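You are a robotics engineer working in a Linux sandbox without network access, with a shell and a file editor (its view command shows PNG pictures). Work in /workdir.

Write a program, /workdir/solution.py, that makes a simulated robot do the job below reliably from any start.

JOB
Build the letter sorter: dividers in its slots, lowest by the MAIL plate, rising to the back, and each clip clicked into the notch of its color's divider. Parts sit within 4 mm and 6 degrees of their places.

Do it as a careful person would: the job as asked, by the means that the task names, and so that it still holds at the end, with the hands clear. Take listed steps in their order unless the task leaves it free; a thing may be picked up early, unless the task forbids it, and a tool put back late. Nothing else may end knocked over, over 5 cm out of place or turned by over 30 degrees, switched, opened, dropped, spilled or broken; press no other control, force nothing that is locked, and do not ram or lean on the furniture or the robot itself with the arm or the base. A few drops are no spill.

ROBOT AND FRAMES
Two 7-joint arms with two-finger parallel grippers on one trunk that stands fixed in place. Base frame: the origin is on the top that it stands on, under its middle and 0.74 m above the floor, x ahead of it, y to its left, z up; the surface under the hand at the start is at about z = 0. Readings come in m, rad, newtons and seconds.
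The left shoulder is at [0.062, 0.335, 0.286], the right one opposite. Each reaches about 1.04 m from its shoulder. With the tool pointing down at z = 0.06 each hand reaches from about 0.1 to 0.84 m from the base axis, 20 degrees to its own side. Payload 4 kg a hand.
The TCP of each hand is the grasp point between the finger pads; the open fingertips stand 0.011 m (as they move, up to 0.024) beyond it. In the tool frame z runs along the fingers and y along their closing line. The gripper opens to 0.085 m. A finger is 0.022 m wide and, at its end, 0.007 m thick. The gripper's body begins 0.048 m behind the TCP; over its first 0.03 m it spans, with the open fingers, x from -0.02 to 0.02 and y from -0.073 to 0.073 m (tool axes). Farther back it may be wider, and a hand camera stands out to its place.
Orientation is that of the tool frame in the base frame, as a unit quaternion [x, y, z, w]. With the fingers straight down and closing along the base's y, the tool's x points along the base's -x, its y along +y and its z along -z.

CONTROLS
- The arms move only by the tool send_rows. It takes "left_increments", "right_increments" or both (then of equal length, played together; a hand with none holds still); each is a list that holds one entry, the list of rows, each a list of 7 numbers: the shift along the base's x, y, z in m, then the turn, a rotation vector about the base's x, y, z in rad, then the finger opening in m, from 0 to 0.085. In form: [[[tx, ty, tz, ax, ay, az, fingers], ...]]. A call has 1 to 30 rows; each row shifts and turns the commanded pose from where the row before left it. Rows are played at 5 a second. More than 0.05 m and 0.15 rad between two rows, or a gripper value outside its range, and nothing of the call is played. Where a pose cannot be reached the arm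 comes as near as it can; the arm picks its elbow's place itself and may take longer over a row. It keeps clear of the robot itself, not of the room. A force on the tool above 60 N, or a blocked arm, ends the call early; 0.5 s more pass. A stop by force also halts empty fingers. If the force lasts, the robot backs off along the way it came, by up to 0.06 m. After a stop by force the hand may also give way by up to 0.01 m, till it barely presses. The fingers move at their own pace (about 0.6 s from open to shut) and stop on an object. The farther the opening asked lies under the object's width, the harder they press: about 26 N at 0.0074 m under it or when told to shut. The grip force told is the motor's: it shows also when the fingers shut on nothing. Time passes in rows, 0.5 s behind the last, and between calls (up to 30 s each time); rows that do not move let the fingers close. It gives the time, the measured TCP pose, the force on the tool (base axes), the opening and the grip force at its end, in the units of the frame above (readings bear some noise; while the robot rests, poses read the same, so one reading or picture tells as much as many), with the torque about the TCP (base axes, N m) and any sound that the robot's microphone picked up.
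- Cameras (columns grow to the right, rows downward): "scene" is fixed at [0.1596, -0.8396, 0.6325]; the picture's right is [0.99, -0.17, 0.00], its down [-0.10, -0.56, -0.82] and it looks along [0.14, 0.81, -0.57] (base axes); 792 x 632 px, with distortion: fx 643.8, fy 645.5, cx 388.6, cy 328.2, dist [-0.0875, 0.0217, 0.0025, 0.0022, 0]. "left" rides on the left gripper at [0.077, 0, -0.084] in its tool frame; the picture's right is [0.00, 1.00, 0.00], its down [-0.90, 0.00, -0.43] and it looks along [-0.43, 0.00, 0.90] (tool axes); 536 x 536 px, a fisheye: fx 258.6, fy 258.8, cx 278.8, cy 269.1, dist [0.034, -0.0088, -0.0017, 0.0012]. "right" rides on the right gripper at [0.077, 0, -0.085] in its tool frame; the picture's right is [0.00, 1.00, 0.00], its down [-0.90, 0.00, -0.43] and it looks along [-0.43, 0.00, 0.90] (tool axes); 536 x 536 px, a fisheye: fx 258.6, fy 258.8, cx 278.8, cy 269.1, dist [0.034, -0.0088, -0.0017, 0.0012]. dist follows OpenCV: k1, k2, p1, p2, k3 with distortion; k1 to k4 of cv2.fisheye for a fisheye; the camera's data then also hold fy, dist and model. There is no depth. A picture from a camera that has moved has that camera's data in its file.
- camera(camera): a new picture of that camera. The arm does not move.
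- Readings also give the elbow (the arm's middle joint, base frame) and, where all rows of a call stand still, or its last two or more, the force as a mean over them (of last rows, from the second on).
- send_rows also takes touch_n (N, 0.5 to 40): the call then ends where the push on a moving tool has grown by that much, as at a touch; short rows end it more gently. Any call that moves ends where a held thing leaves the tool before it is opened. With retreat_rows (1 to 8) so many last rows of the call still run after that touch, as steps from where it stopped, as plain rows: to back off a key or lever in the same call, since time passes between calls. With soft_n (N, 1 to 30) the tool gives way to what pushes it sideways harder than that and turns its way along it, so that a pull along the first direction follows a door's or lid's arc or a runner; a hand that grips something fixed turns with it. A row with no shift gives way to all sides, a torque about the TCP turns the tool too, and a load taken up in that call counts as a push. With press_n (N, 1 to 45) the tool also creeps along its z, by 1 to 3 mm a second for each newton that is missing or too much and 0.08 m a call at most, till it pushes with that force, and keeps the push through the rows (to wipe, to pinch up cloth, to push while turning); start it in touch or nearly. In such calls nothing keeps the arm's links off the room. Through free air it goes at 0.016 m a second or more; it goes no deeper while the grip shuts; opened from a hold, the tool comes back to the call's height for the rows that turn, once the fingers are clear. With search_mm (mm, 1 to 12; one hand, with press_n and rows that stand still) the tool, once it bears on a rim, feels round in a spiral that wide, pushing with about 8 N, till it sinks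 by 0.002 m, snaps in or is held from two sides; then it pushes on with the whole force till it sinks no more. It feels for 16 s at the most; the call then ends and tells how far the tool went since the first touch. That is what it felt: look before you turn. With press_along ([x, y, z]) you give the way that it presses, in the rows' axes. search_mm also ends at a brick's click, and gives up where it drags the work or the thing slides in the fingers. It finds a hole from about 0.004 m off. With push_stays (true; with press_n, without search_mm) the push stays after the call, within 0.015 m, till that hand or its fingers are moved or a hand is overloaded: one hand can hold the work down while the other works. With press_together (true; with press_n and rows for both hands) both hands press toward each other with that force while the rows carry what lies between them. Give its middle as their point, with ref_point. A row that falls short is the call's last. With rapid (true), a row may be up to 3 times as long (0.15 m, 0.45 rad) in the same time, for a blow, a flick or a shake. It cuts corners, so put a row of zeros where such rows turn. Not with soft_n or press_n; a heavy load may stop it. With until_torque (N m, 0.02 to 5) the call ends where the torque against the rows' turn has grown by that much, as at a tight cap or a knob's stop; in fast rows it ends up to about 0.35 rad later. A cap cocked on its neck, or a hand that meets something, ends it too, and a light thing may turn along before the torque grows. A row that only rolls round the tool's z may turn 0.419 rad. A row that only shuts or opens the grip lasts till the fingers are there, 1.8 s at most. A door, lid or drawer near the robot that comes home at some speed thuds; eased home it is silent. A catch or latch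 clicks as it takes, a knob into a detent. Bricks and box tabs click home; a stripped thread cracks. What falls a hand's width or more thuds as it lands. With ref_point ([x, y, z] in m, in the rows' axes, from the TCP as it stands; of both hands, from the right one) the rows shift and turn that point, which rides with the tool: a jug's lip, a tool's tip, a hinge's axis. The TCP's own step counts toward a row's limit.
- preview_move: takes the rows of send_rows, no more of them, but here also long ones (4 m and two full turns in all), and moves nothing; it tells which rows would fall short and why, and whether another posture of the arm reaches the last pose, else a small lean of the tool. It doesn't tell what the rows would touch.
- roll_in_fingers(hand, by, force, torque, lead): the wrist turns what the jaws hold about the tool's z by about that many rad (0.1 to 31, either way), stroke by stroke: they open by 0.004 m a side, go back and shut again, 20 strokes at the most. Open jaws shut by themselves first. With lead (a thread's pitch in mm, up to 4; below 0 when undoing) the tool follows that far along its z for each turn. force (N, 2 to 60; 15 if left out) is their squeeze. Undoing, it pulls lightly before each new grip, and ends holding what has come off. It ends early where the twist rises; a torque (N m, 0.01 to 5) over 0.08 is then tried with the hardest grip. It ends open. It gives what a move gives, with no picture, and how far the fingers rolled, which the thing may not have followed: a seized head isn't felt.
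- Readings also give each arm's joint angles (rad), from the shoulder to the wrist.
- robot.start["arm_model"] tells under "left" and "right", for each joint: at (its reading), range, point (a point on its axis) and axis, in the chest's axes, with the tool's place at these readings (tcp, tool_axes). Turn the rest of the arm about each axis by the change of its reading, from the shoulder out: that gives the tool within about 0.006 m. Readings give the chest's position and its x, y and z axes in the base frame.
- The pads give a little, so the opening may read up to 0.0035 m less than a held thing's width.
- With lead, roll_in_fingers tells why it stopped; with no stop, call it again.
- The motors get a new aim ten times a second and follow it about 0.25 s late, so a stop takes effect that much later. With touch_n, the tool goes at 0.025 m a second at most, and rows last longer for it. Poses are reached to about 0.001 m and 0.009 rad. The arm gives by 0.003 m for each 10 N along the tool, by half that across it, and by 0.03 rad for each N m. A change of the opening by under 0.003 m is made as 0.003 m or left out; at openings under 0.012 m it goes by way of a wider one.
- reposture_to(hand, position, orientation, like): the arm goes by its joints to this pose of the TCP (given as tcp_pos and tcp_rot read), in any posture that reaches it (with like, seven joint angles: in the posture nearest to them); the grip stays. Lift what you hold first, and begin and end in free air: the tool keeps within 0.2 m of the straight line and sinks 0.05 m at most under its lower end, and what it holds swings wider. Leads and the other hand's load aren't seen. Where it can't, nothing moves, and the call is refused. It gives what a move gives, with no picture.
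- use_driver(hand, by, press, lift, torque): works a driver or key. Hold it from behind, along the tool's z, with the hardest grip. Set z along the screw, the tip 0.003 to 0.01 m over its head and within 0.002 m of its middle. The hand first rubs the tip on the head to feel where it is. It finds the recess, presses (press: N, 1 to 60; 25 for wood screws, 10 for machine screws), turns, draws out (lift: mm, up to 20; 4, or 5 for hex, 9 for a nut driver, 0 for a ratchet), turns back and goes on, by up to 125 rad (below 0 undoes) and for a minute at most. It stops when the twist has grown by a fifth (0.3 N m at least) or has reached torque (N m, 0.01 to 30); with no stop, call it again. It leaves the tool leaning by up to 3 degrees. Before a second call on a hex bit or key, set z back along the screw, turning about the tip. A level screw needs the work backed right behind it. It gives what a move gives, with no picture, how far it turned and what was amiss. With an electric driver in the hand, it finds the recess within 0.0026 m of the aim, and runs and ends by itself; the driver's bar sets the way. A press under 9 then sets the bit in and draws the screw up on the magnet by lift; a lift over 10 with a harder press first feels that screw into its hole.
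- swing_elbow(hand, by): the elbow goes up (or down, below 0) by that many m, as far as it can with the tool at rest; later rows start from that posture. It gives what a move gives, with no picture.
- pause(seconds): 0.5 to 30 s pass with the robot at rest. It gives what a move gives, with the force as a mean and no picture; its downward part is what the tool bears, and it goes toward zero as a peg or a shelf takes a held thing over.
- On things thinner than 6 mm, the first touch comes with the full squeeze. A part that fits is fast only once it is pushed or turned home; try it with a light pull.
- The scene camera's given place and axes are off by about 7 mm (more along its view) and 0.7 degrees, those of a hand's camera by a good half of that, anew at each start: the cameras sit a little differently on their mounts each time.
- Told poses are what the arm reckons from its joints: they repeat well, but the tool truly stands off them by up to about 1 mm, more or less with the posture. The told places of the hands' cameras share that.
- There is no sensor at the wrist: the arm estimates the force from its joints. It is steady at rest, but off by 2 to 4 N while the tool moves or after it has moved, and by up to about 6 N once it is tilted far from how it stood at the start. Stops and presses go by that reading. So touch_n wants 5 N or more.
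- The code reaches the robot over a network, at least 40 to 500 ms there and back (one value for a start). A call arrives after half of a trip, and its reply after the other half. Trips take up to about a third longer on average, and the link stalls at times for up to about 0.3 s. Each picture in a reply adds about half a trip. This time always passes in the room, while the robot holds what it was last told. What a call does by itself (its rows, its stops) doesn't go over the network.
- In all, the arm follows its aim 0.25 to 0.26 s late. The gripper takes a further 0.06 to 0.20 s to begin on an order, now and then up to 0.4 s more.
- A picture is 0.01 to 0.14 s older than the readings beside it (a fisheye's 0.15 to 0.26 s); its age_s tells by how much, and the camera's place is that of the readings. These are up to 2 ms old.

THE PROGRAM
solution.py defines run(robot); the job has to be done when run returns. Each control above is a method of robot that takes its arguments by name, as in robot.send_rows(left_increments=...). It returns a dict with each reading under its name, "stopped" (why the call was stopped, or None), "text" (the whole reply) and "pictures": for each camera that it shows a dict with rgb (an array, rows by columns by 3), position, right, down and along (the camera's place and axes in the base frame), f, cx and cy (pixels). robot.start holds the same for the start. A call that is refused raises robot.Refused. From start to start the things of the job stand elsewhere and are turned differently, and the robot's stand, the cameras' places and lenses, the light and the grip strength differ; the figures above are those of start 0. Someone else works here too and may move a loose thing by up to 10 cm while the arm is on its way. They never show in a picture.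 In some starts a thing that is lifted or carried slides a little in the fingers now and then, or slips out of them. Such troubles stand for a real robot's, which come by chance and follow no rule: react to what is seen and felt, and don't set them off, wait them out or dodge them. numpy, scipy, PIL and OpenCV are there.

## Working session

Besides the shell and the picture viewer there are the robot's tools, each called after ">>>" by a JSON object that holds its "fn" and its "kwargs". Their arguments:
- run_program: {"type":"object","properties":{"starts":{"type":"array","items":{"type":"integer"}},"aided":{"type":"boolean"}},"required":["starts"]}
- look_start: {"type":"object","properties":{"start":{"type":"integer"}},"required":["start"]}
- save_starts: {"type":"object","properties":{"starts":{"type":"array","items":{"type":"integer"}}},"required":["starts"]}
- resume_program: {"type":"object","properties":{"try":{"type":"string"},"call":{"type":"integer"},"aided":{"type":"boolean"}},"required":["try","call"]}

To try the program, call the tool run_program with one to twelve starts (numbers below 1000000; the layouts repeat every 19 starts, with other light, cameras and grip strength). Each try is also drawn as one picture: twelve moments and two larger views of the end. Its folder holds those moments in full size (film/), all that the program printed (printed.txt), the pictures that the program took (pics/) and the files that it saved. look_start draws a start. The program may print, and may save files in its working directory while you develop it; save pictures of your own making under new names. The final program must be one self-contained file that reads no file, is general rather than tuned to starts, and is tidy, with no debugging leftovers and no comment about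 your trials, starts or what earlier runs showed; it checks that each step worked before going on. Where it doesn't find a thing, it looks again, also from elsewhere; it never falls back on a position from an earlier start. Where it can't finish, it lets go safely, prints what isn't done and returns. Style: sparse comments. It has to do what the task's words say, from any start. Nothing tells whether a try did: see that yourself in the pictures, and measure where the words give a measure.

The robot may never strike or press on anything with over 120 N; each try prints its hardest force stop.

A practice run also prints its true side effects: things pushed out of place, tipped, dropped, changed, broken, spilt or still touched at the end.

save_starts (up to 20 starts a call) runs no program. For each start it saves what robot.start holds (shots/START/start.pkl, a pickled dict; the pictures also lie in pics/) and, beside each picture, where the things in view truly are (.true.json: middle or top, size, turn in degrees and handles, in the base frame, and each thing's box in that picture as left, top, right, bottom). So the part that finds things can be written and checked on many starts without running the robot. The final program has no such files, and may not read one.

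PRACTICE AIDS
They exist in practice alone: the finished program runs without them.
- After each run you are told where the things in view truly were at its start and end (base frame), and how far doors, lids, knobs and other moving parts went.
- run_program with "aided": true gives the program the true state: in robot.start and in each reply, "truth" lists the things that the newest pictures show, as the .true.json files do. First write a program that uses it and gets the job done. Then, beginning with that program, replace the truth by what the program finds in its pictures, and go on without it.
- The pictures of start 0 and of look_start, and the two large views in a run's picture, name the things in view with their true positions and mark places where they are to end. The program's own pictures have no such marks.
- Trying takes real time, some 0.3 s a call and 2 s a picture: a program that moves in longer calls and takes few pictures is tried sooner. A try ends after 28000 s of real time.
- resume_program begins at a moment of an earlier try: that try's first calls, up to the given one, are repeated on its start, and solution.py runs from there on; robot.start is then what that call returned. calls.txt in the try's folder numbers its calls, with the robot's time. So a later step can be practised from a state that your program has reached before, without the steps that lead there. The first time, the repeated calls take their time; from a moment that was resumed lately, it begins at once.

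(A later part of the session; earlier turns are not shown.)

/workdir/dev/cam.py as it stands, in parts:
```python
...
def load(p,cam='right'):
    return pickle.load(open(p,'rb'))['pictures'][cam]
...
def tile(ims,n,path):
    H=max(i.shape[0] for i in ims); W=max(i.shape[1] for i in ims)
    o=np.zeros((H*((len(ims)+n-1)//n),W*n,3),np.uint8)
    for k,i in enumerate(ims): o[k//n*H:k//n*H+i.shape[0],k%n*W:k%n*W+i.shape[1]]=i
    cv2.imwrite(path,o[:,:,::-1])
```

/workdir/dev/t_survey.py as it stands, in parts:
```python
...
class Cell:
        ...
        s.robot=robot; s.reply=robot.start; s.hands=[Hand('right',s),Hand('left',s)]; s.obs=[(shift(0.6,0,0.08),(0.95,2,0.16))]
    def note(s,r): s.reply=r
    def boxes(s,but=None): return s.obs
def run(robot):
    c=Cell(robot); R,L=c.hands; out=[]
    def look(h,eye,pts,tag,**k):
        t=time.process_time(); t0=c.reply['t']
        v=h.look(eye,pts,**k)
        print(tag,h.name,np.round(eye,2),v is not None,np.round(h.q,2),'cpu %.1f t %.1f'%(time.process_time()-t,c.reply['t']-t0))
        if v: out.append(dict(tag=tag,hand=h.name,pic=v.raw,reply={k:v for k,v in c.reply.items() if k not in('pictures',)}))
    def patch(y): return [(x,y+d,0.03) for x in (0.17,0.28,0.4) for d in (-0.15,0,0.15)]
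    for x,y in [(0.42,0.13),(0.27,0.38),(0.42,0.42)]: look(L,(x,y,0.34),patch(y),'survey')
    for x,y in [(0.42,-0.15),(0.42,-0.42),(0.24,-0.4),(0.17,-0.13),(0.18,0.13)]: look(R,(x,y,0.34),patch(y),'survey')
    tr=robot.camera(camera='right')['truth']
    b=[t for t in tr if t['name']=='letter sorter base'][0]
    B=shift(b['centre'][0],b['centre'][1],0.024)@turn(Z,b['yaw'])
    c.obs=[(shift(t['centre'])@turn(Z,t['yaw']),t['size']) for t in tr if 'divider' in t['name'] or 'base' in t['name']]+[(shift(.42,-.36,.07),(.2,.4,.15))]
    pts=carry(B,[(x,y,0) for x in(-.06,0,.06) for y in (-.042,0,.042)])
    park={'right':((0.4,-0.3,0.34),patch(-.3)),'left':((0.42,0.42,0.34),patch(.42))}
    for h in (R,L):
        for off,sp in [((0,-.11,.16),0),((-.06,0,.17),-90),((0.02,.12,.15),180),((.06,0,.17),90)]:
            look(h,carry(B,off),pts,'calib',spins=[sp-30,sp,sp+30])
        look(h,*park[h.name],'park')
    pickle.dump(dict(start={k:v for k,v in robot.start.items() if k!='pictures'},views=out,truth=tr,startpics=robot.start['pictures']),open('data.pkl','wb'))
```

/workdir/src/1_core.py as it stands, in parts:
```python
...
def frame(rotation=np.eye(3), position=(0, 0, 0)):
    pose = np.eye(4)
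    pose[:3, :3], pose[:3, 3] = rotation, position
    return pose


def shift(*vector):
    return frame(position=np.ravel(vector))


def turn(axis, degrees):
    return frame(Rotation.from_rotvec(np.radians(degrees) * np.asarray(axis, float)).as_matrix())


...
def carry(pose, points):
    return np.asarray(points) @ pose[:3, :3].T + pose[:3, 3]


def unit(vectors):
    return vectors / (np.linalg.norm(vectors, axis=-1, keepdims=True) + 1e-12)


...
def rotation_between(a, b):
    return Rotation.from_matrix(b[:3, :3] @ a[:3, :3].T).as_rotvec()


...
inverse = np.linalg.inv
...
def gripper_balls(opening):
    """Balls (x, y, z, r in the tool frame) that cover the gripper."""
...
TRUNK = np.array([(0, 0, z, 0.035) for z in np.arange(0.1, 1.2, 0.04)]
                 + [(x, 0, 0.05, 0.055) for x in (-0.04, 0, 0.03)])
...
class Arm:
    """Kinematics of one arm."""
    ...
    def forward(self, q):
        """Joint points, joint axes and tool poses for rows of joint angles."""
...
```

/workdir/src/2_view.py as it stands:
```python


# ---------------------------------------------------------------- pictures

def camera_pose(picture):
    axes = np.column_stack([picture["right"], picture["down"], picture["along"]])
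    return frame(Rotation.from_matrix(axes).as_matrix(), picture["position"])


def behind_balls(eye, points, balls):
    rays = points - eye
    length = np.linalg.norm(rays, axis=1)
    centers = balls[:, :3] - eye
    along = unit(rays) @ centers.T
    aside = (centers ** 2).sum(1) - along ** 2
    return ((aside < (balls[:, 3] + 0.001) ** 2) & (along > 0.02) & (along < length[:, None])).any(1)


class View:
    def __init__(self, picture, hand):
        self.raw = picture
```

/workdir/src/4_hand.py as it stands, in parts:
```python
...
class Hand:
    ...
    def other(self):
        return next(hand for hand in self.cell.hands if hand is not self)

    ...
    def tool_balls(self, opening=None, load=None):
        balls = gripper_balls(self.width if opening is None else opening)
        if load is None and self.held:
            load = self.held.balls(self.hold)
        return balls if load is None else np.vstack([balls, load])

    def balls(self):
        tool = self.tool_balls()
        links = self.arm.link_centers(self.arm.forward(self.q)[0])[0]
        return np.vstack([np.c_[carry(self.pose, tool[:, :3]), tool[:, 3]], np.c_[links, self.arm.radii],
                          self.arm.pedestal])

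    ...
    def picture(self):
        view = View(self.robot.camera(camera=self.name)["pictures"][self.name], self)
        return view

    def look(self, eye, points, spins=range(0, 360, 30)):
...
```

View /workdir/tmp/a.png

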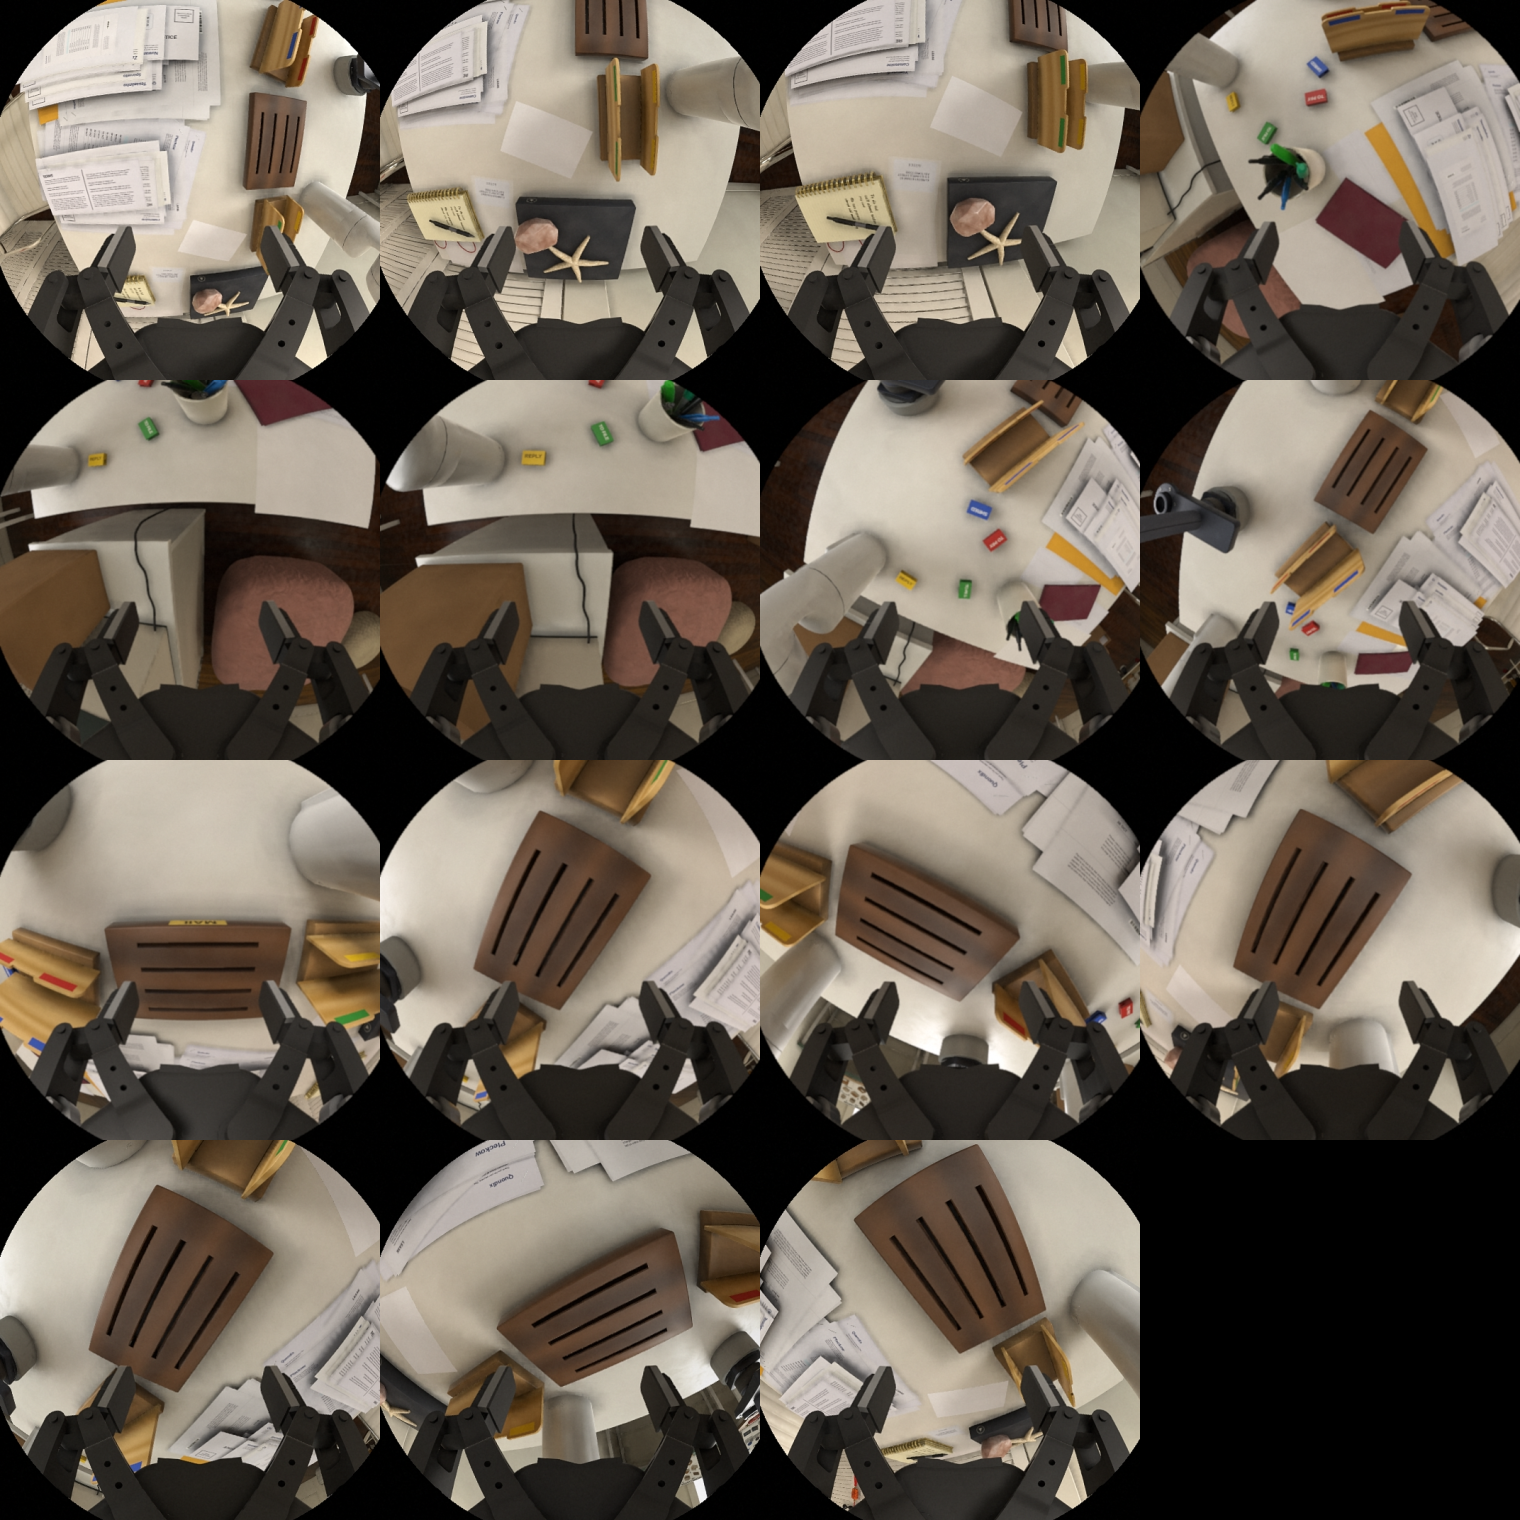

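```bash
cd /workdir/src; python3 - <<'EOF'
s=open('4_hand.py').read()
s=s.replace("""        view = View(self.robot.camera(camera=self.name)["pictures"][self.name], self)
        return view
""","""        self.cell.note(self.robot.pause(seconds=0.5))
        return View(self.robot.camera(camera=self.name)["pictures"][self.name], self)
""")
open('4_hand.py','w').write(s)
s=open('../dev/t_survey.py').read()
s=s.replace("        print(tag,","        if not v: print(tag,")
s=s.replace("def note(s,r): s.reply=r","def note(s,r): s.prev=s.reply; s.reply=r")
s=s.replace("pic=v.raw,","pic=v.raw,prev=c.prev,")
s=s.replace("[(0.42,-0.15),(0.42,-0.42),(0.24,-0.4),(0.17,-0.13),(0.18,0.13)]","[(0.42,-0.15),(0.42,-0.4),(0.24,-0.38),(0.17,-0.13),(0.18,0.13)]")
open('../dev/t_survey.py','w').write(s)
EOF
cat 1_core.py 2_view.py 4_hand.py ../dev/t_survey.py > ../solution.py
```

```text
(no output)
```

>>> {"fn": "run_program", "kwargs": {"starts": [0,4,8,11,17,22], "aided": true}}

```text
start 0: the program ran to its end; ended at 91 s after 56 calls; force stops 0; side effects: none; picture: runs/007_start0/film.png
truly, at the start (base frame, m): red striped divider middle [0.203, -0.107, 0.038], turned -102.0 degrees; yellow striped divider middle [0.165, 0.323, 0.046], turned -89.0 degrees; green striped divider middle [0.225, 0.324, 0.054], turned -89.0 degrees; blue striped divider middle [0.261, -0.12, 0.062], turned -102.0 degrees; red label clip middle [0.252, -0.286, 0.007], turned 34.0 degrees; yellow label clip middle [0.171, -0.353, 0.007], turned 90.0 degrees; green label clip middle [0.25, -0.398, 0.007], turned 123.0 degrees; blue label clip middle [0.196, -0.269, 0.007], turned -107.0 degrees; button of the blue pen middle [0.423, -0.374, 0.121], slid to -0.0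 (shut 0.0, open 0.006); button of the side black pen middle [0.397, -0.397, 0.12], slid to -0.0 (shut 0.0, open 0.006); button of the front black pen middle [0.352, -0.379, 0.127], slid to -0.0 (shut 0.0, open 0.006); button of the rear black pen middle [0.417, -0.334, 0.121], slid to -0.0 (shut 0.0, open 0.006); teal marker cap middle [0.397, -0.328, 0.117], turned -164.0 degrees; green highlighter cap middle [0.361, -0.345, 0.107], turned -163.0 degrees; blue pen middle [0.387, -0.372, 0.061], turned 152.0 degrees; black pen middle [0.397, -0.364, 0.06], turned 144.0 degrees
truly, at the end (base frame, m): red striped divider middle [0.203, -0.107, 0.038], turned -102.0 degrees; yellow striped divider middle [0.165, 0.323, 0.046], turned -89.0 degrees; green striped divider middle [0.225, 0.324, 0.054], turned -89.0 degrees; blue striped divider middle [0.261, -0.12, 0.062], turned -102.0 degrees; red label clip middle [0.252, -0.286, 0.007], turned 34.0 degrees; yellow label clip middle [0.171, -0.353, 0.007], turned 90.0 degrees; green label clip middle [0.25, -0.398, 0.007], turned 123.0 degrees; blue label clip middle [0.196, -0.269, 0.007], turned -107.0 degrees; teal marker cap middle [0.397, -0.328, 0.117], turned -164.0 degrees; button of the rear black pen middle [0.417, -0.334, 0.121], slid to -0.0 (shut 0.0, open 0.006); green highlighter cap middle [0.361, -0.345, 0.107], turned -163.0 degrees; button of the front black pen middle [0.352, -0.379, 0.127], slid to -0.0 (shut 0.0, open 0.006); button of the blue pen middle [0.423, -0.374, 0.121], slid to -0.0 (shut 0.0, open 0.006); button of the side black pen middle [0.397, -0.397, 0.12], slid to -0.0 (shut 0.0, open 0.006); black pen middle [0.369, -0.354, 0.063], turned 170.0 degrees; black pen middle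 [0.397, -0.364, 0.06], turned 144.0 degrees
truly, parts that move: button of the blue pen slides from 0 (shut) to 6 (open) mm: -0 at the start, -0 to -0 on the way, -0 at the end; button of the side black pen slides from 0 (shut) to 6 (open) mm: -0 at the start, -0 to -0 on the way, -0 at the end; button of the front black pen slides from 0 (shut) to 6 (open) mm: -0 at the start, -0 to -0 on the way, -0 at the end; button of the rear black pen slides from 0 (shut) to 6 (open) mm: -0 at the start, -0 to -0 on the way, -0 at the end; near louvred closet door turns from 0 (shut) to 75 (open) degrees: -0 at the start, -0 to -0 on the way, -0 at the end

start 4: the program ran to its end; ended at 93 s after 57 calls; force stops 0; side effects: none; picture: runs/007_start4/film.png
truly, at the start (base frame, m): red striped divider middle [0.248, -0.053, 0.038], turned -55.0 degrees; yellow striped divider middle [0.211, 0.434, 0.046], turned -94.0 degrees; green striped divider middle [0.271, 0.43, 0.054], turned -94.0 degrees; blue striped divider middle [0.297, -0.018, 0.062], turned -55.0 degrees; red label clip middle [0.312, -0.175, 0.007], turned 168.0 degrees; yellow label clip middle [0.221, -0.286, 0.007], turned -97.0 degrees; green label clip middle [0.333, -0.232, 0.007], turned 91.0 degrees; blue label clip middle [0.247, -0.217, 0.007], turned 160.0 degrees; teal marker cap middle [0.447, -0.228, 0.117], turned -164.0 degrees; button of the rear black pen middle [0.467, -0.234, 0.121], slid to -0.0 (shut 0.0, open 0.006); green highlighter cap middle [0.411, -0.245, 0.107], turned -163.0 degrees; button of the blue pen middle [0.473, -0.274, 0.121], slid to -0.0 (shut 0.0, open 0.006); button of the front black pen middle [0.402, -0.279, 0.127], slid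 to -0.0 (shut 0.0, open 0.006); button of the side black pen middle [0.447, -0.297, 0.12], slid to -0.0 (shut 0.0, open 0.006); black pen middle [0.419, -0.254, 0.063], turned 170.0 degrees; black pen middle [0.447, -0.264, 0.06], turned 144.0 degrees
truly, at the end (base frame, m): red striped divider middle [0.248, -0.053, 0.038], turned -55.0 degrees; yellow striped divider middle [0.211, 0.434, 0.046], turned -94.0 degrees; green striped divider middle [0.271, 0.43, 0.054], turned -94.0 degrees; blue striped divider middle [0.297, -0.018, 0.062], turned -55.0 degrees; red label clip middle [0.312, -0.175, 0.007], turned 168.0 degrees; yellow label clip middle [0.221, -0.286, 0.007], turned -97.0 degrees; green label clip middle [0.333, -0.232, 0.007], turned 91.0 degrees; blue label clip middle [0.247, -0.217, 0.007], turned 160.0 degrees; button of the front black pen middle [0.402, -0.279, 0.127], slid to -0.0 (shut 0.0, open 0.006); green highlighter cap middle [0.411, -0.245, 0.107], turned -163.0 degrees; teal marker cap middle [0.447, -0.228, 0.117], turned -164.0 degrees; button of the rear black pen middle [0.467, -0.234, 0.121], slid to -0.0 (shut 0.0, open 0.006); button of the side black pen middle [0.447, -0.297, 0.12], slid to -0.0 (shut 0.0, open 0.006); button of the blue pen middle [0.473, -0.274, 0.121], slid to -0.0 (shut 0.0, open 0.006); black pen middle [0.419, -0.254, 0.063], turned 170.0 degrees; black pen middle [0.427, -0.266, 0.06], turned 151.0 degrees
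truly, parts that move: button of the rear black pen slides from 0 (shut) to 6 (open) mm: -0 at the start, -0 to -0 on the way, -0 at the end; button of the blue pen slides from 0 (shut) to 6 (open) mm: -0 at the start, -0 to -0 on the way, -0 at the end; button of the front black pen slides from 0 (shut) to 6 (open) mm: -0 at the start, -0 to -0 on the way, -0 at the end; button of the side black pen slides from 0 (shut) to 6 (open) mm: -0 at the start, -0 to -0 on the way, -0 at the end

start 8: the program ran to its end; ended at 95 s after 58 calls; force stops 0; side effects: none; picture: runs/007_start8/film.png
truly, at the start (base frame, m): red striped divider middle [0.198, -0.172, 0.038], turned -72.0 degrees; yellow striped divider middle [0.162, 0.262, 0.046], turned -87.0 degrees; green striped divider middle [0.222, 0.266, 0.054], turned -87.0 degrees; blue striped divider middle [0.255, -0.154, 0.062], turned -72.0 degrees; red label clip middle [0.275, -0.352, 0.007], turned -162.0 degrees; yellow label clip middle [0.209, -0.486, 0.007], turned 175.0 degrees; green label clip middle [0.26, -0.43, 0.007], turned 63.0 degrees; blue label clip middle [0.175, -0.294, 0.007], turned -92.0 degrees; button of the side black pen middle [0.397, -0.447, 0.12], slid to -0.0 (shut 0.0, open 0.006); button of the blue pen middle [0.423, -0.424, 0.121], slid to -0.0 (shut 0.0, open 0.006); button of the front black pen middle [0.352, -0.429, 0.127], slid to -0.0 (shut 0.0, open 0.006); button of the rear black pen middle [0.417, -0.384, 0.121], slid to -0.0 (shut 0.0, open 0.006); teal marker cap middle [0.397, -0.378, 0.117], turned -164.0 degrees; green highlighter cap middle [0.361, -0.395, 0.107], turned -163.0 degrees; blue pen middle [0.387, -0.422, 0.061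], turned 152.0 degrees; black pen middle [0.377, -0.416, 0.06], turned 151.0 degrees
truly, at the end (base frame, m): red striped divider middle [0.198, -0.172, 0.038], turned -72.0 degrees; yellow striped divider middle [0.162, 0.262, 0.046], turned -87.0 degrees; green striped divider middle [0.222, 0.266, 0.054], turned -87.0 degrees; blue striped divider middle [0.255, -0.154, 0.062], turned -72.0 degrees; red label clip middle [0.275, -0.352, 0.007], turned -162.0 degrees; yellow label clip middle [0.209, -0.486, 0.007], turned 175.0 degrees; green label clip middle [0.26, -0.43, 0.007], turned 63.0 degrees; blue label clip middle [0.175, -0.294, 0.007], turned -92.0 degrees; teal marker cap middle [0.397, -0.378, 0.117], turned -164.0 degrees; rose quartz stone middle [0.349, 0.457, 0.063], turned -85.0 degrees; button of the rear black pen middle [0.417, -0.384, 0.121], slid to -0.0 (shut 0.0, open 0.006); green highlighter cap middle [0.361, -0.395, 0.107], turned -163.0 degrees; button of the front black pen middle [0.352, -0.429, 0.127], slid to -0.0 (shut 0.0, open 0.006); button of the blue pen middle [0.423, -0.424, 0.121], slid to -0.0 (shut 0.0, open 0.006); black pen middle [0.369, -0.404, 0.063], turned 170.0 degrees; button of the side black pen middle [0.397, -0.447, 0.12], slid to -0.0 (shut 0.0, open 0.006)
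truly, parts that move: button of the side black pen slides from 0 (shut) to 6 (open) mm: -0 at the start, -0 to -0 on the way, -0 at the end; button of the blue pen slides from 0 (shut) to 6 (open) mm: -0 at the start, -0 to -0 on the way, -0 at the end; button of the front black pen slides from 0 (shut) to 6 (open) mm: -0 at the start, -0 to -0 on the way, -0 at the end; button of the rear black pen slides from 0 (shut) to 6 (open) mm: -0 at the start, -0 to -0 on the way, -0 at the end; near louvred closet door turns from 0 (shut) to 75 (open) degrees: -0 at the start, -0 to -0 on the way, -0 at the end

start 11: the program ran to its end; ended at 96 s after 52 calls; force stops 0; side effects: none; picture: runs/007_start11/film.png
truly, at the start (base frame, m): red striped divider middle [0.162, -0.039, 0.038], turned -87.0 degrees; yellow striped divider middle [0.156, 0.444, 0.046], turned -88.0 degrees; green striped divider middle [0.216, 0.447, 0.054], turned -88.0 degrees; blue striped divider middle [0.222, -0.036, 0.062], turned -87.0 degrees; red label clip middle [0.287, -0.024, 0.007], turned -26.0 degrees; yellow label clip middle [0.175, -0.325, 0.007], turned 59.0 degrees; green label clip middle [0.226, -0.16, 0.007], turned -129.0 degrees; blue label clip middle [0.277, -0.15, 0.013], turned -108.0 degrees; teal marker cap middle [0.397, -0.228, 0.117], turned -164.0 degrees; button of the rear black pen middle [0.417, -0.234, 0.121], slid to -0.0 (shut 0.0, open 0.006); green highlighter cap middle [0.361, -0.245, 0.107], turned -163.0 degrees; bank notice envelope middle [0.491, -0.008, 0.02], turned 179.0 degrees; stapled course notes middle [0.473, 0.02, 0.005], turned -88.0 degrees; button of the front black pen middle [0.352, -0.279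, 0.127], slid to -0.0 (shut 0.0, open 0.006); button of the blue pen middle [0.423, -0.274, 0.121], slid to -0.0 (shut 0.0, open 0.006); stapled loan statement middle [0.485, 0.034, 0.005], turned -92.0 degrees
truly, at the end (base frame, m): red striped divider middle [0.162, -0.039, 0.038], turned -87.0 degrees; yellow striped divider middle [0.156, 0.444, 0.046], turned -88.0 degrees; green striped divider middle [0.216, 0.447, 0.054], turned -88.0 degrees; blue striped divider middle [0.222, -0.036, 0.062], turned -87.0 degrees; red label clip middle [0.287, -0.024, 0.007], turned -26.0 degrees; yellow label clip middle [0.175, -0.325, 0.007], turned 59.0 degrees; green label clip middle [0.226, -0.16, 0.007], turned -129.0 degrees; blue label clip middle [0.277, -0.15, 0.013], turned -108.0 degrees; button of the front black pen middle [0.352, -0.279, 0.127], slid to -0.0 (shut 0.0, open 0.006); teal marker cap middle [0.397, -0.228, 0.117], turned -164.0 degrees; button of the rear black pen middle [0.417, -0.234, 0.121], slid to -0.0 (shut 0.0, open 0.006); green highlighter cap middle [0.361, -0.245, 0.107], turned -163.0 degrees; button of the blue pen middle [0.423, -0.274, 0.121], slid to -0.0 (shut 0.0, open 0.006); button of the side black pen middle [0.397, -0.297, 0.12], slid to -0.0 (shut 0.0, open 0.006); black pen middle [0.369, -0.254, 0.063], turned 170.0 degrees; black pen middle [0.377, -0.266, 0.06], turned 151.0 degrees
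truly, parts that move: button of the rear black pen slides from 0 (shut) to 6 (open) mm: -0 at the start, -0 to -0 on the way, -0 at the end; button of the front black pen slides from 0 (shut) to 6 (open) mm: -0 at the start, -0 to -0 on the way, -0 at the end; button of the blue pen slides from 0 (shut) to 6 (open) mm: -0 at the start, -0 to -0 on the way, -0 at the end; button of the side black pen slides from 0 (shut) to 6 (open) mm: -0 at the start, -0 to -0 on the way, -0 at the end
calib left [0.1  0.19 0.18] False [-0.51  0.1  -0.1   1.94  0.01  1.11  0.93] cpu 0.0 t 0.0

start 17: the program ran to its end; ended at 108 s after 56 calls; force stops 0; side effects: none; picture: runs/007_start17/film.png
truly, at the start (base frame, m): red striped divider middle [0.286, -0.182, 0.038], turned -88.0 degrees; yellow striped divider middle [0.206, 0.268, 0.046], turned -94.0 degrees; green striped divider middle [0.266, 0.263, 0.054], turned -94.0 degrees; blue striped divider middle [0.346, -0.18, 0.062], turned -88.0 degrees; red label clip middle [0.361, -0.401, 0.007], turned 91.0 degrees; yellow label clip middle [0.307, -0.396, 0.013], turned -98.0 degrees; green label clip middle [0.361, -0.488, 0.007], turned 34.0 degrees; blue label clip middle [0.314, -0.324, 0.013], turned -114.0 degrees; button of the front black pen middle [0.402, -0.429, 0.127], slid to -0.0 (shut 0.0, open 0.006); button of the side black pen middle [0.447, -0.447, 0.12], slid to -0.0 (shut 0.0, open 0.006); button of the blue pen middle [0.473, -0.424, 0.121], slid to -0.0 (shut 0.0, open 0.006); button of the rear black pen middle [0.467, -0.384, 0.121], slid to -0.0 (shut 0.0, open 0.006); teal marker cap middle [0.447, -0.378, 0.117], turned -164.0 degrees; green highlighter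 cap middle [0.411, -0.395, 0.107], turned -163.0 degrees; black pen middle [0.419, -0.404, 0.063], turned 170.0 degrees; blue pen middle [0.437, -0.422, 0.061], turned 152.0 degrees
truly, at the end (base frame, m): red striped divider middle [0.286, -0.182, 0.038], turned -88.0 degrees; yellow striped divider middle [0.206, 0.268, 0.046], turned -94.0 degrees; green striped divider middle [0.266, 0.263, 0.054], turned -94.0 degrees; blue striped divider middle [0.346, -0.18, 0.062], turned -88.0 degrees; red label clip middle [0.361, -0.401, 0.007], turned 91.0 degrees; yellow label clip middle [0.307, -0.396, 0.013], turned -98.0 degrees; green label clip middle [0.361, -0.488, 0.007], turned 34.0 degrees; blue label clip middle [0.314, -0.324, 0.013], turned -114.0 degrees; rose quartz stone middle [0.399, 0.457, 0.063], turned -85.0 degrees; teal marker cap middle [0.447, -0.378, 0.117], turned -164.0 degrees; green highlighter cap middle [0.411, -0.395, 0.107], turned -163.0 degrees; button of the rear black pen middle [0.467, -0.384, 0.121], slid to -0.0 (shut 0.0, open 0.006); button of the front black pen middle [0.402, -0.429, 0.127], slid to -0.0 (shut 0.0, open 0.006); divider holder middle [0.316, -0.181, 0.01], turned -88.0 degrees; button of the blue pen middle [0.473, -0.424, 0.121], slid to -0.0 (shut 0.0, open 0.006); black pen middle [0.419, -0.404, 0.063], turned 170.0 degrees
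truly, parts that move: button of the front black pen slides from 0 (shut) to 6 (open) mm: -0 at the start, -0 to -0 on the way, -0 at the end; button of the side black pen slides from 0 (shut) to 6 (open) mm: -0 at the start, -0 to -0 on the way, -0 at the end; button of the blue pen slides from 0 (shut) to 6 (open) mm: -0 at the start, -0 to -0 on the way, -0 at the end; button of the rear black pen slides from 0 (shut) to 6 (open) mm: -0 at the start, -0 to -0 on the way, -0 at the end; near louvred closet door turns from 0 (shut) to 75 (open) degrees: -0 at the start, -0 to -0 on the way, -0 at the end

start 22: the program ran to its end; ended at 100 s after 57 calls; force stops 0; side effects: none; picture: runs/007_start22/film.png
truly, at the start (base frame, m): red striped divider middle [0.281, -0.176, 0.038], turned -88.0 degrees; yellow striped divider middle [0.208, 0.255, 0.046], turned -85.0 degrees; green striped divider middle [0.268, 0.26, 0.054], turned -85.0 degrees; blue striped divider middle [0.34, -0.173, 0.062], turned -88.0 degrees; red label clip middle [0.33, -0.308, 0.007], turned -108.0 degrees; yellow label clip middle [0.279, -0.375, 0.007], turned -121.0 degrees; green label clip middle [0.207, -0.411, 0.007], turned 53.0 degrees; blue label clip middle [0.207, -0.286, 0.013], turned -63.0 degrees; button of the blue pen middle [0.473, -0.424, 0.121], slid to -0.0 (shut 0.0, open 0.006); button of the side black pen middle [0.447, -0.447, 0.12], slid to -0.0 (shut 0.0, open 0.006); button of the rear black pen middle [0.467, -0.384, 0.121], slid to -0.0 (shut 0.0, open 0.006); button of the front black pen middle [0.402, -0.429, 0.127], slid to -0.0 (shut 0.0, open 0.006); teal marker cap middle [0.447, -0.378, 0.117], turned -164.0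 degrees; green highlighter cap middle [0.411, -0.395, 0.107], turned -163.0 degrees; blue pen middle [0.437, -0.422, 0.061], turned 152.0 degrees; black pen middle [0.447, -0.414, 0.06], turned 144.0 degrees
truly, at the end (base frame, m): red striped divider middle [0.281, -0.176, 0.038], turned -88.0 degrees; yellow striped divider middle [0.208, 0.255, 0.046], turned -85.0 degrees; green striped divider middle [0.268, 0.26, 0.054], turned -85.0 degrees; blue striped divider middle [0.34, -0.173, 0.062], turned -88.0 degrees; red label clip middle [0.33, -0.308, 0.007], turned -108.0 degrees; yellow label clip middle [0.279, -0.375, 0.007], turned -121.0 degrees; green label clip middle [0.207, -0.411, 0.007], turned 53.0 degrees; blue label clip middle [0.207, -0.286, 0.013], turned -63.0 degrees; rose quartz stone middle [0.399, 0.457, 0.063], turned -85.0 degrees; teal marker cap middle [0.447, -0.378, 0.117], turned -164.0 degrees; green highlighter cap middle [0.411, -0.395, 0.107], turned -163.0 degrees; button of the rear black pen middle [0.467, -0.384, 0.121], slid to -0.0 (shut 0.0, open 0.006); button of the front black pen middle [0.402, -0.429, 0.127], slid to -0.0 (shut 0.0, open 0.006); divider holder middle [0.31, -0.175, 0.01], turned -88.0 degrees; button of the blue pen middle [0.473, -0.424, 0.121], slid to -0.0 (shut 0.0, open 0.006); black pen middle [0.419, -0.404, 0.063], turned 170.0 degrees
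truly, parts that move: button of the blue pen slides from 0 (shut) to 6 (open) mm: -0 at the start, -0 to -0 on the way, -0 at the end; button of the side black pen slides from 0 (shut) to 6 (open) mm: -0 at the start, -0 to -0 on the way, -0 at the end; button of the rear black pen slides from 0 (shut) to 6 (open) mm: -0 at the start, -0 to -0 on the way, -0 at the end; button of the front black pen slides from 0 (shut) to 6 (open) mm: -0 at the start, -0 to -0 on the way, -0 at the end; near louvred closet door turns from 0 (shut) to 75 (open) degrees: -0 at the start, -0 to -0 on the way, -0 at the end
```

```bash
cd /workdir/dev; python3 -c "
from cam import *
import glob
exec(open('../src/1_core.py').read()); exec(open('../src/2_view.py').read())
np.set_printoptions(precision=2,suppress=True,linewidth=200)
D=pickle.load(open(glob.glob('../runs/*_start4/data.pkl')[0],'rb'))
A={h:Arm(D['start']['arm_model'][h],np.array(D['start']['chest position'])) for h in ('left','right')}
for h in ['right']:
  M0=None
  for v in D['views']:
    if v['hand']!=h: continue
    T=A[h].forward(np.array(v['reply'][h+'_joint angles']))[2][0]
    dp=T[:3,3]-v['reply'][h+'_tcp_pos']; T[:3,3]=v['reply'][h+'_tcp_pos']
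    T2=frame(Rotation.from_quat(v['reply'][h+'_tcp_rot']).as_matrix(),T[:3,3])
    M=inverse(T)@camera_pose(v['pic']); M2=inverse(T2)@camera_pose(v['pic'])
    if M0 is None: M0=M
    print(dp*1e3,M[:3,3]*1e3,rotation_between(M0,M)*1e3,M2[:3,3]*1e3,rotation_between(M0,M2)*1e3,(np.array(v['reply'][h+'_tcp_pos'])-v['prev'][h+'_tcp_pos'])*1e3)
"
```

```text
[-0.01 -0.34  0.18] [ 76.15   0.48 -85.57] [0. 0. 0.] [ 76.2    0.28 -85.53] [-0.86 -0.57 -1.58] [ 0.2  0.1 -0.1]
[0.37 0.21 0.12] [ 77.13   0.68 -85.34] [-1.1  -0.62 -0.37] [ 77.1    0.59 -85.36] [-1.84 -0.31 -0.75] [0.5 0.4 0. ]
[ 0.25  0.22 -0.09] [ 76.37   0.57 -84.92] [0.75 0.08 0.39] [ 76.4    0.47 -84.9 ] [ 1.03 -0.2  -1.2 ] [ 0.   0.1 -0.1]
[0.46 0.26 0.15] [ 76.2    0.4  -85.09] [ 0.97 -0.23 -0.09] [ 76.07   0.23 -85.21] [-0.47  1.26 -0.66] [ 0.2 -0.1 -0.1]
[-0.15  0.29 -0.22] [ 76.5    0.08 -84.67] [-0.1  -0.31 -0.67] [ 76.58   0.1  -84.6 ] [-0.34 -1.28 -0.23] [ 0.2 -0.4  0.4]
[ 1.55  0.34 -0.05] [ 76.29  -0.39 -85.17] [-0.21  1.86 -2.53] [ 76.36  -0.21 -85.11] [ 0.65  1.02 -1.04] [0.1 0.  0.4]
[-0.25  0.76  0.11] [ 75.97   0.07 -84.64] [ 1.06 -1.89  0.08] [ 75.78  -0.22 -84.81] [-0.68  0.33 -1.75] [-0.1  0.1  0.1]
[1.51 0.47 0.59] [ 77.08   0.41 -84.94] [-1.08 -4.3  -2.04] [ 76.79   0.4  -85.2 ] [-2.19 -0.88 -0.86] [0.1 0.  0.1]
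[-0.06  0.8   0.24] [ 77.24  -0.22 -84.97] [-2.8   0.33 -1.22] [ 77.28  -0.15 -84.93] [-1.74 -0.09 -1.55] [0.1 0.  0.2]
[-0.37  0.77 -0.01] [ 77.3   -0.11 -84.84] [-0.97 -0.17  0.42] [ 77.38  -0.41 -84.77] [-1.66 -1.17 -2.7 ] [ 0.1  0.1 -0.1]
```

```bash
cd /workdir/dev; python3 -c "
from cam import *
import glob
exec(open('../src/1_core.py').read()); exec(open('../src/2_view.py').read())
np.set_printoptions(precision=2,suppress=True,linewidth=200)
for f in sorted(glob.glob('../runs/007*/data.pkl')):
  D=pickle.load(open(f,'rb'))
  for h in ['right','left']:
    V=[v for v in D['views'] if v['hand']==h]
    R=[Rotation.from_quat(v['reply'][h+'_tcp_rot']).as_matrix() for v in V]
    d=np.concatenate([v['pic']['position']-np.array(v['reply'][h+'_tcp_pos']) for v in V])
    Rm=Rotation.from_matrix([r.T@camera_pose(v['pic'])[:3,:3] for r,v in zip(R,V)]); rm=Rm.mean()
    R2=[camera_pose(v['pic'])[:3,:3]@rm.as_matrix().T for v in V]
    A=np.vstack(R2); m=np.linalg.lstsq(A,d,rcond=None)[0]; r1=(d-A@m).reshape(-1,3)
    print(f[12:19],h,m*1e3,'res',r1.std(0)*1e3,'rot res',(Rm*rm.inv()).as_rotvec().std(0)*1e3, rm.as_euler('xyz',degrees=True))
    if 'start4' in f: print(np.c_[r1*1e3,[v['reply'][h+'_tcp_pos'] for v in V]])
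D=pickle.load(open('../runs/004_start9/b0.pkl','rb')); print(D.keys(),D['taken'])
"
```

```text
start0/ right [ 76.67  -0.09 -84.88] res [0.16 0.15 0.11] rot res [0.9  0.53 0.83] [-25.49  -0.    90.09]
start0/ left [ 76.76  -0.02 -85.44] res [0.24 0.09 0.1 ] rot res [1.08 0.72 0.42] [-25.45   0.    90.1 ]
start11 right [ 77.15   0.08 -85.05] res [0.22 0.22 0.13] rot res [0.79 0.63 0.42] [-25.49  -0.01  90.07]
start11 left [ 76.67  -0.19 -85.35] res [0.15 0.28 0.2 ] rot res [0.82 1.07 0.78] [-25.48  -0.01  90.06]
start17 right [ 76.68   0.1  -84.99] res [0.25 0.19 0.17] rot res [1.09 1.28 0.85] [-25.51   0.01  89.98]
start17 left [ 76.83   0.17 -85.45] res [0.12 0.25 0.15] rot res [1.36 1.44 0.85] [-25.49   0.03  89.97]
start22 right [ 76.97  -0.17 -84.83] res [0.26 0.21 0.19] rot res [1.46 2.45 0.64] [-25.52  -0.03  90.04]
start22 left [ 76.78  -0.01 -85.47] res [0.22 0.07 0.26] rot res [1.91 1.58 0.85] [-25.51  -0.    90.  ]
start4/ right [ 76.6    0.11 -85.04] res [0.23 0.19 0.25] rot res [1.02 0.81 0.66] [-25.47   0.02  89.9 ]
[[ 0.28 -0.43  0.48  0.41 -0.23  0.26]
 [ 0.7  -0.21  0.33  0.35 -0.44  0.25]
 [ 0.2  -0.2  -0.14  0.24 -0.46  0.26]
 [ 0.24 -0.32  0.06  0.21 -0.2   0.26]
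 [-0.06 -0.16 -0.36  0.22  0.06  0.26]
 [ 0.13 -0.45 -0.03  0.23  0.19  0.1 ]
 [ 0.12 -0.81 -0.27  0.3   0.18  0.11]
 [ 0.35 -0.27  0.13  0.3   0.13  0.11]
 [ 0.48 -0.52 -0.12  0.22  0.2   0.11]
 [ 0.64 -0.45 -0.2   0.36 -0.23  0.26]]
start4/ left [ 76.97  -0.09 -85.34] res [0.1  0.24 0.08] rot res [1.03 1.11 0.53] [-25.47  -0.01  89.88]
[[ 0.1  -0.33  0.1   0.46  0.17  0.24]
 [ 0.16 -0.   -0.11  0.31  0.45  0.25]
 [ 0.08 -0.24 -0.04  0.41  0.5   0.26]
 [ 0.24 -0.04 -0.08  0.23  0.19  0.1 ]
 [ 0.25 -0.12  0.04  0.3   0.18  0.11]
 [ 0.06 -0.59 -0.06  0.32  0.21  0.09]
 [ 0.38  0.25  0.11  0.3   0.21  0.12]
 [ 0.16 -0.26  0.03  0.35  0.46  0.25]]
start8/ right [ 76.7   -0.23 -84.97] res [0.18 0.11 0.13] rot res [1.18 1.46 0.71] [-25.45  -0.01  89.93]
start8/ left [ 76.59  -0.14 -85.54] res [0.2  0.18 0.15] rot res [0.84 1.27 0.67] [-25.45   0.    89.97]
dict_keys(['stopped', 'text', 'taken', 'truth', 'pictures']) 
```

```bash
cd /workdir/src; cat > 2_view.py <<'EOF'


# ---------------------------------------------------------------- pictures

def camera_pose(picture):
    axes = np.column_stack([picture["right"], picture["down"], picture["along"]])
    return frame(Rotation.from_matrix(axes).as_matrix(), picture["position"])


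def behind_balls(eye, points, balls):
    rays = points - eye
    centers = balls[:, :3] - eye
    along = unit(rays) @ centers.T
    aside = (centers ** 2).sum(1) - along ** 2
    nearer = along < np.linalg.norm(rays, axis=1, keepdims=True)
    return ((aside < (balls[:, 3] + 0.001) ** 2) & (along > 0.02) & nearer).any(1)


def behind_boxes(eye, points, boxes):
    hidden = np.zeros(len(points), bool)
    for pose, size in boxes:
        start = (eye - pose[:3, 3]) @ pose[:3, :3]
        rays = (points - eye) @ pose[:3, :3] + 1e-12
        ends = np.array([(sign * np.asarray(size) / 2 - start) / rays for sign in (-1, 1)])
        enter, leave = ends.min(0).max(1), ends.max(0).min(1)
        hidden |= (enter < leave) & (enter > 0) & (enter < 0.985)
    return hidden


class View:
    """A picture of a hand's fisheye camera, balanced so that the desk is white."""

    def __init__(self, picture, hand):
        self.hand = hand
        self.told = camera_pose(picture)
        self.offset = np.eye(4)
        self.focal = np.array([picture["f"], picture["fy"]])
        self.center = np.array([picture["cx"], picture["cy"]])
        self.distortion = np.r_[picture["dist"][::-1], 1.0]
        self.rgb = picture["rgb"].astype(np.float32)
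        self.rgb /= self.white()
        self.opening = hand.width
        self.robot = np.vstack([TRUNK, hand.arm.pedestal, hand.other.balls(loaded=False)])
        self.cover = None

    def white(self):
        pixels = self.rgb[::4, ::4].reshape(-1, 3)
        pale = pixels[pixels.min(1) > 0.72 * pixels.max(1)]
        bright = pale[pale.sum(1) > 0.7 * np.percentile(pale.sum(1), 90)]
        return np.median(bright, 0)

    @property
    def pose(self):
        return self.told @ self.offset @ self.hand.correction

    @property
    def tool(self):
        return self.told @ self.offset @ inverse(self.hand.mount)

    @property
    def eye(self):
        return self.pose[:3, 3]

    def project(self, points):
        pose = self.pose
        local = (points - pose[:3, 3]) @ pose[:3, :3]
        radius = np.hypot(local[..., 0], local[..., 1]) + 1e-12
        angle = np.arctan2(radius, local[..., 2])
        scale = angle * np.polyval(self.distortion, angle ** 2) / radius
        return local[..., :2] * scale[..., None] * self.focal + self.center

    def sample(self, pixels, image=None):
        pixels = pixels.astype(np.float32)
        return cv2.remap(self.rgb if image is None else image, pixels[..., 0], pixels[..., 1], cv2.INTER_LINEAR)

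    def in_picture(self, pixels):
        inside = (pixels > 4).all(-1) & (pixels < np.array(self.rgb.shape[1::-1]) - 5).all(-1)
        return inside & (np.linalg.norm((pixels - self.center) / self.focal, axis=-1) < 1.08)

    def sees(self, points, boxes=()):
        own = carry(inverse(self.tool), np.vstack([self.eye, points]))
        hidden = behind_balls(own[0], own[1:], gripper_balls(self.opening))
        hidden |= behind_balls(self.eye, points, self.robot) | behind_boxes(self.eye, points, boxes)
        return self.in_picture(self.project(points)) & ~hidden

    def open_pixels(self):
        """1 where the picture shows the room rather than the robot."""
        if self.cover is None:
            rows, columns = np.indices(self.rgb.shape[:2])
            self.cover = self.in_picture(np.dstack([columns, rows])).astype(np.float32)
            own = gripper_balls(self.opening)
            balls = np.vstack([np.c_[carry(self.tool, own[:, :3]), own[:, 3]], self.robot])
            ranges = np.linalg.norm(balls[:, :3] - self.eye, axis=1)
            ahead = (balls[:, :3] - self.eye) @ self.pose[:3, 2] > 0.25 * ranges
            circle = np.exp(1j * np.linspace(0, 2 * np.pi, 12, endpoint=False))
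            for ball in balls[ahead & (ranges > 1.8 * balls[:, 3])]:
                a = unit(np.cross(ball[:3] - self.eye, self.pose[:3, 0]))
                b = unit(np.cross(ball[:3] - self.eye, a))
                rim = ball[:3] + (ball[3] + 0.003) * (np.outer(circle.real, a) + np.outer(circle.imag, b))
                cv2.fillConvexPoly(self.cover, self.project(rim).astype(np.int32), 0)
        return self.cover


class Grid:
    """Cells on a level rectangle of the desk."""

    def __init__(self, low, high, step):
        self.low, self.step = np.asarray(low, float), step
        self.xy = np.dstack(np.meshgrid(*(np.arange(a, b, step) for a, b in zip(low, high)), indexing="ij"))

    def seen(self, view, height, image=None):
        """What a view shows at the cells at that height, and where it shows them."""
        pixels = view.project(np.dstack([self.xy, np.full(self.xy.shape[:2], height)]))
        return view.sample(pixels, image), view.sample(pixels, view.open_pixels()) > 0.99

    def at(self, field, xy):
        index = np.rint((xy - self.low) / self.step).astype(int)
        return field[index[..., 0].clip(0, field.shape[0] - 1), index[..., 1].clip(0, field.shape[1] - 1)]


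def chroma(rgb):
    red, green, blue = np.moveaxis(np.log(rgb + 0.03), -1, 0)
    return red - green, blue - green
EOF
python3 - <<'EOF'
s=open('4_hand.py').read()
s=s.replace("""    def balls(self):
        tool = self.tool_balls()
""","""    def balls(self, loaded=True):
        tool = self.tool_balls() if loaded else gripper_balls(self.width)
""")
open('4_hand.py','w').write(s)
EOF
cat > ../dev/off.py <<'EOF'
import glob, pickle, sys, os, json
from cam import tile, grid
for f in sorted(glob.glob('/workdir/src/[1-8]_*.py')): exec(compile(open(f).read(),f,'exec'))
np.set_printoptions(precision=2,suppress=True,linewidth=200)
class FakeRobot:
    class Refused(Exception): pass
class FakeCell:
    def __init__(s,start):
        s.robot=FakeRobot(); s.robot.start=start; s.reply=start; s.hands=[Hand('right',s),Hand('left',s)]
def load_survey(f):
    D=pickle.load(open(f,'rb')); st=dict(D['start'],pictures=D['startpics'])
    c=FakeCell(st); H={h.name:h for h in c.hands}; V=[]
    for v in D['views']:
        c.reply=v['reply']; w=View(v['pic'],H[v['hand']]); w.tag=v['tag']; V.append(w)
    T={t['name']:t for v in D['views'] for t in v['reply'].get('truth',[])}
    T.update({t['name']:t for t in D['truth']})
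    return c,V,T
SURVEYS=sorted(glob.glob('/workdir/runs/00[67]*/data.pkl'))
def u8(v): return np.clip(v.rgb*200,0,255).astype(np.uint8)
EOF
cd ../dev; cat > t1.py <<'EOF'
exec(open('off.py').read())
from PIL import Image
im=np.full((900,900,3),255,np.uint8)
def put(a,b,c): cv2.circle(im,(int(400+a*200),int(300-b*200)),2,c,-1)
cols={'red':(255,0,0),'yellow':(230,200,0),'green':(0,180,0),'blue':(0,0,255)}
for k in range(-4,6):
    cv2.line(im,(400+k*100,0),(400+k*100,900),(200,200,200) if k else (0,0,0)); cv2.line(im,(0,300+k*100),(900,300+k*100),(200,200,200) if k else (0,0,0))
for f in SURVEYS:
    c,V,T=load_survey(f)
    boxes={n:(shift(t['centre'])@turn(Z,t['yaw']),t['size']) for n,t in T.items() if 'striped' in n}
    for v in V:
        def S(P,col,but=None):
            P=np.array(P); ok=v.sees(P,[b for n,b in boxes.items() if n!=but])
            if ok.any():
                a,b=chroma(v.sample(v.project(P[ok])[None])[0])
                for x,y in zip(a,b): put(x,y,col)
        for n,t in T.items():
            if 'label clip' in n: S([np.array(t['centre'])+d for d in [(0,0,0),(.005,0,0),(0,.005,0),(-.005,0,0),(0,-.005,0)]],cols[n.split()[0]])
            if 'striped' in n:
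                M=boxes[n][0]; h=t['size'][2]/2
                e=carry(inverse(M),v.eye)
                if abs(e[1])/np.linalg.norm(e)>.35:
                    s=np.sign(e[1])*.002
                    S(carry(M,[(x,s,h-.0095) for x in(-.05,.05)]),tuple(int(x*.55) for x in cols[n.split()[0]]),n)
                    S(carry(M,[(x,s,h-.03) for x in(-.05,.05)]),(255,0,255),n)
            if 'sorter base' in n: S(carry(shift(t['centre'])@turn(Z,t['yaw']),[(x,0,.012) for x in (-.07,0,.07)]),(0,200,200))
tile([im],1,'../tmp/a.png')
EOF
python3 t1.py
```

```text
(no output)
```

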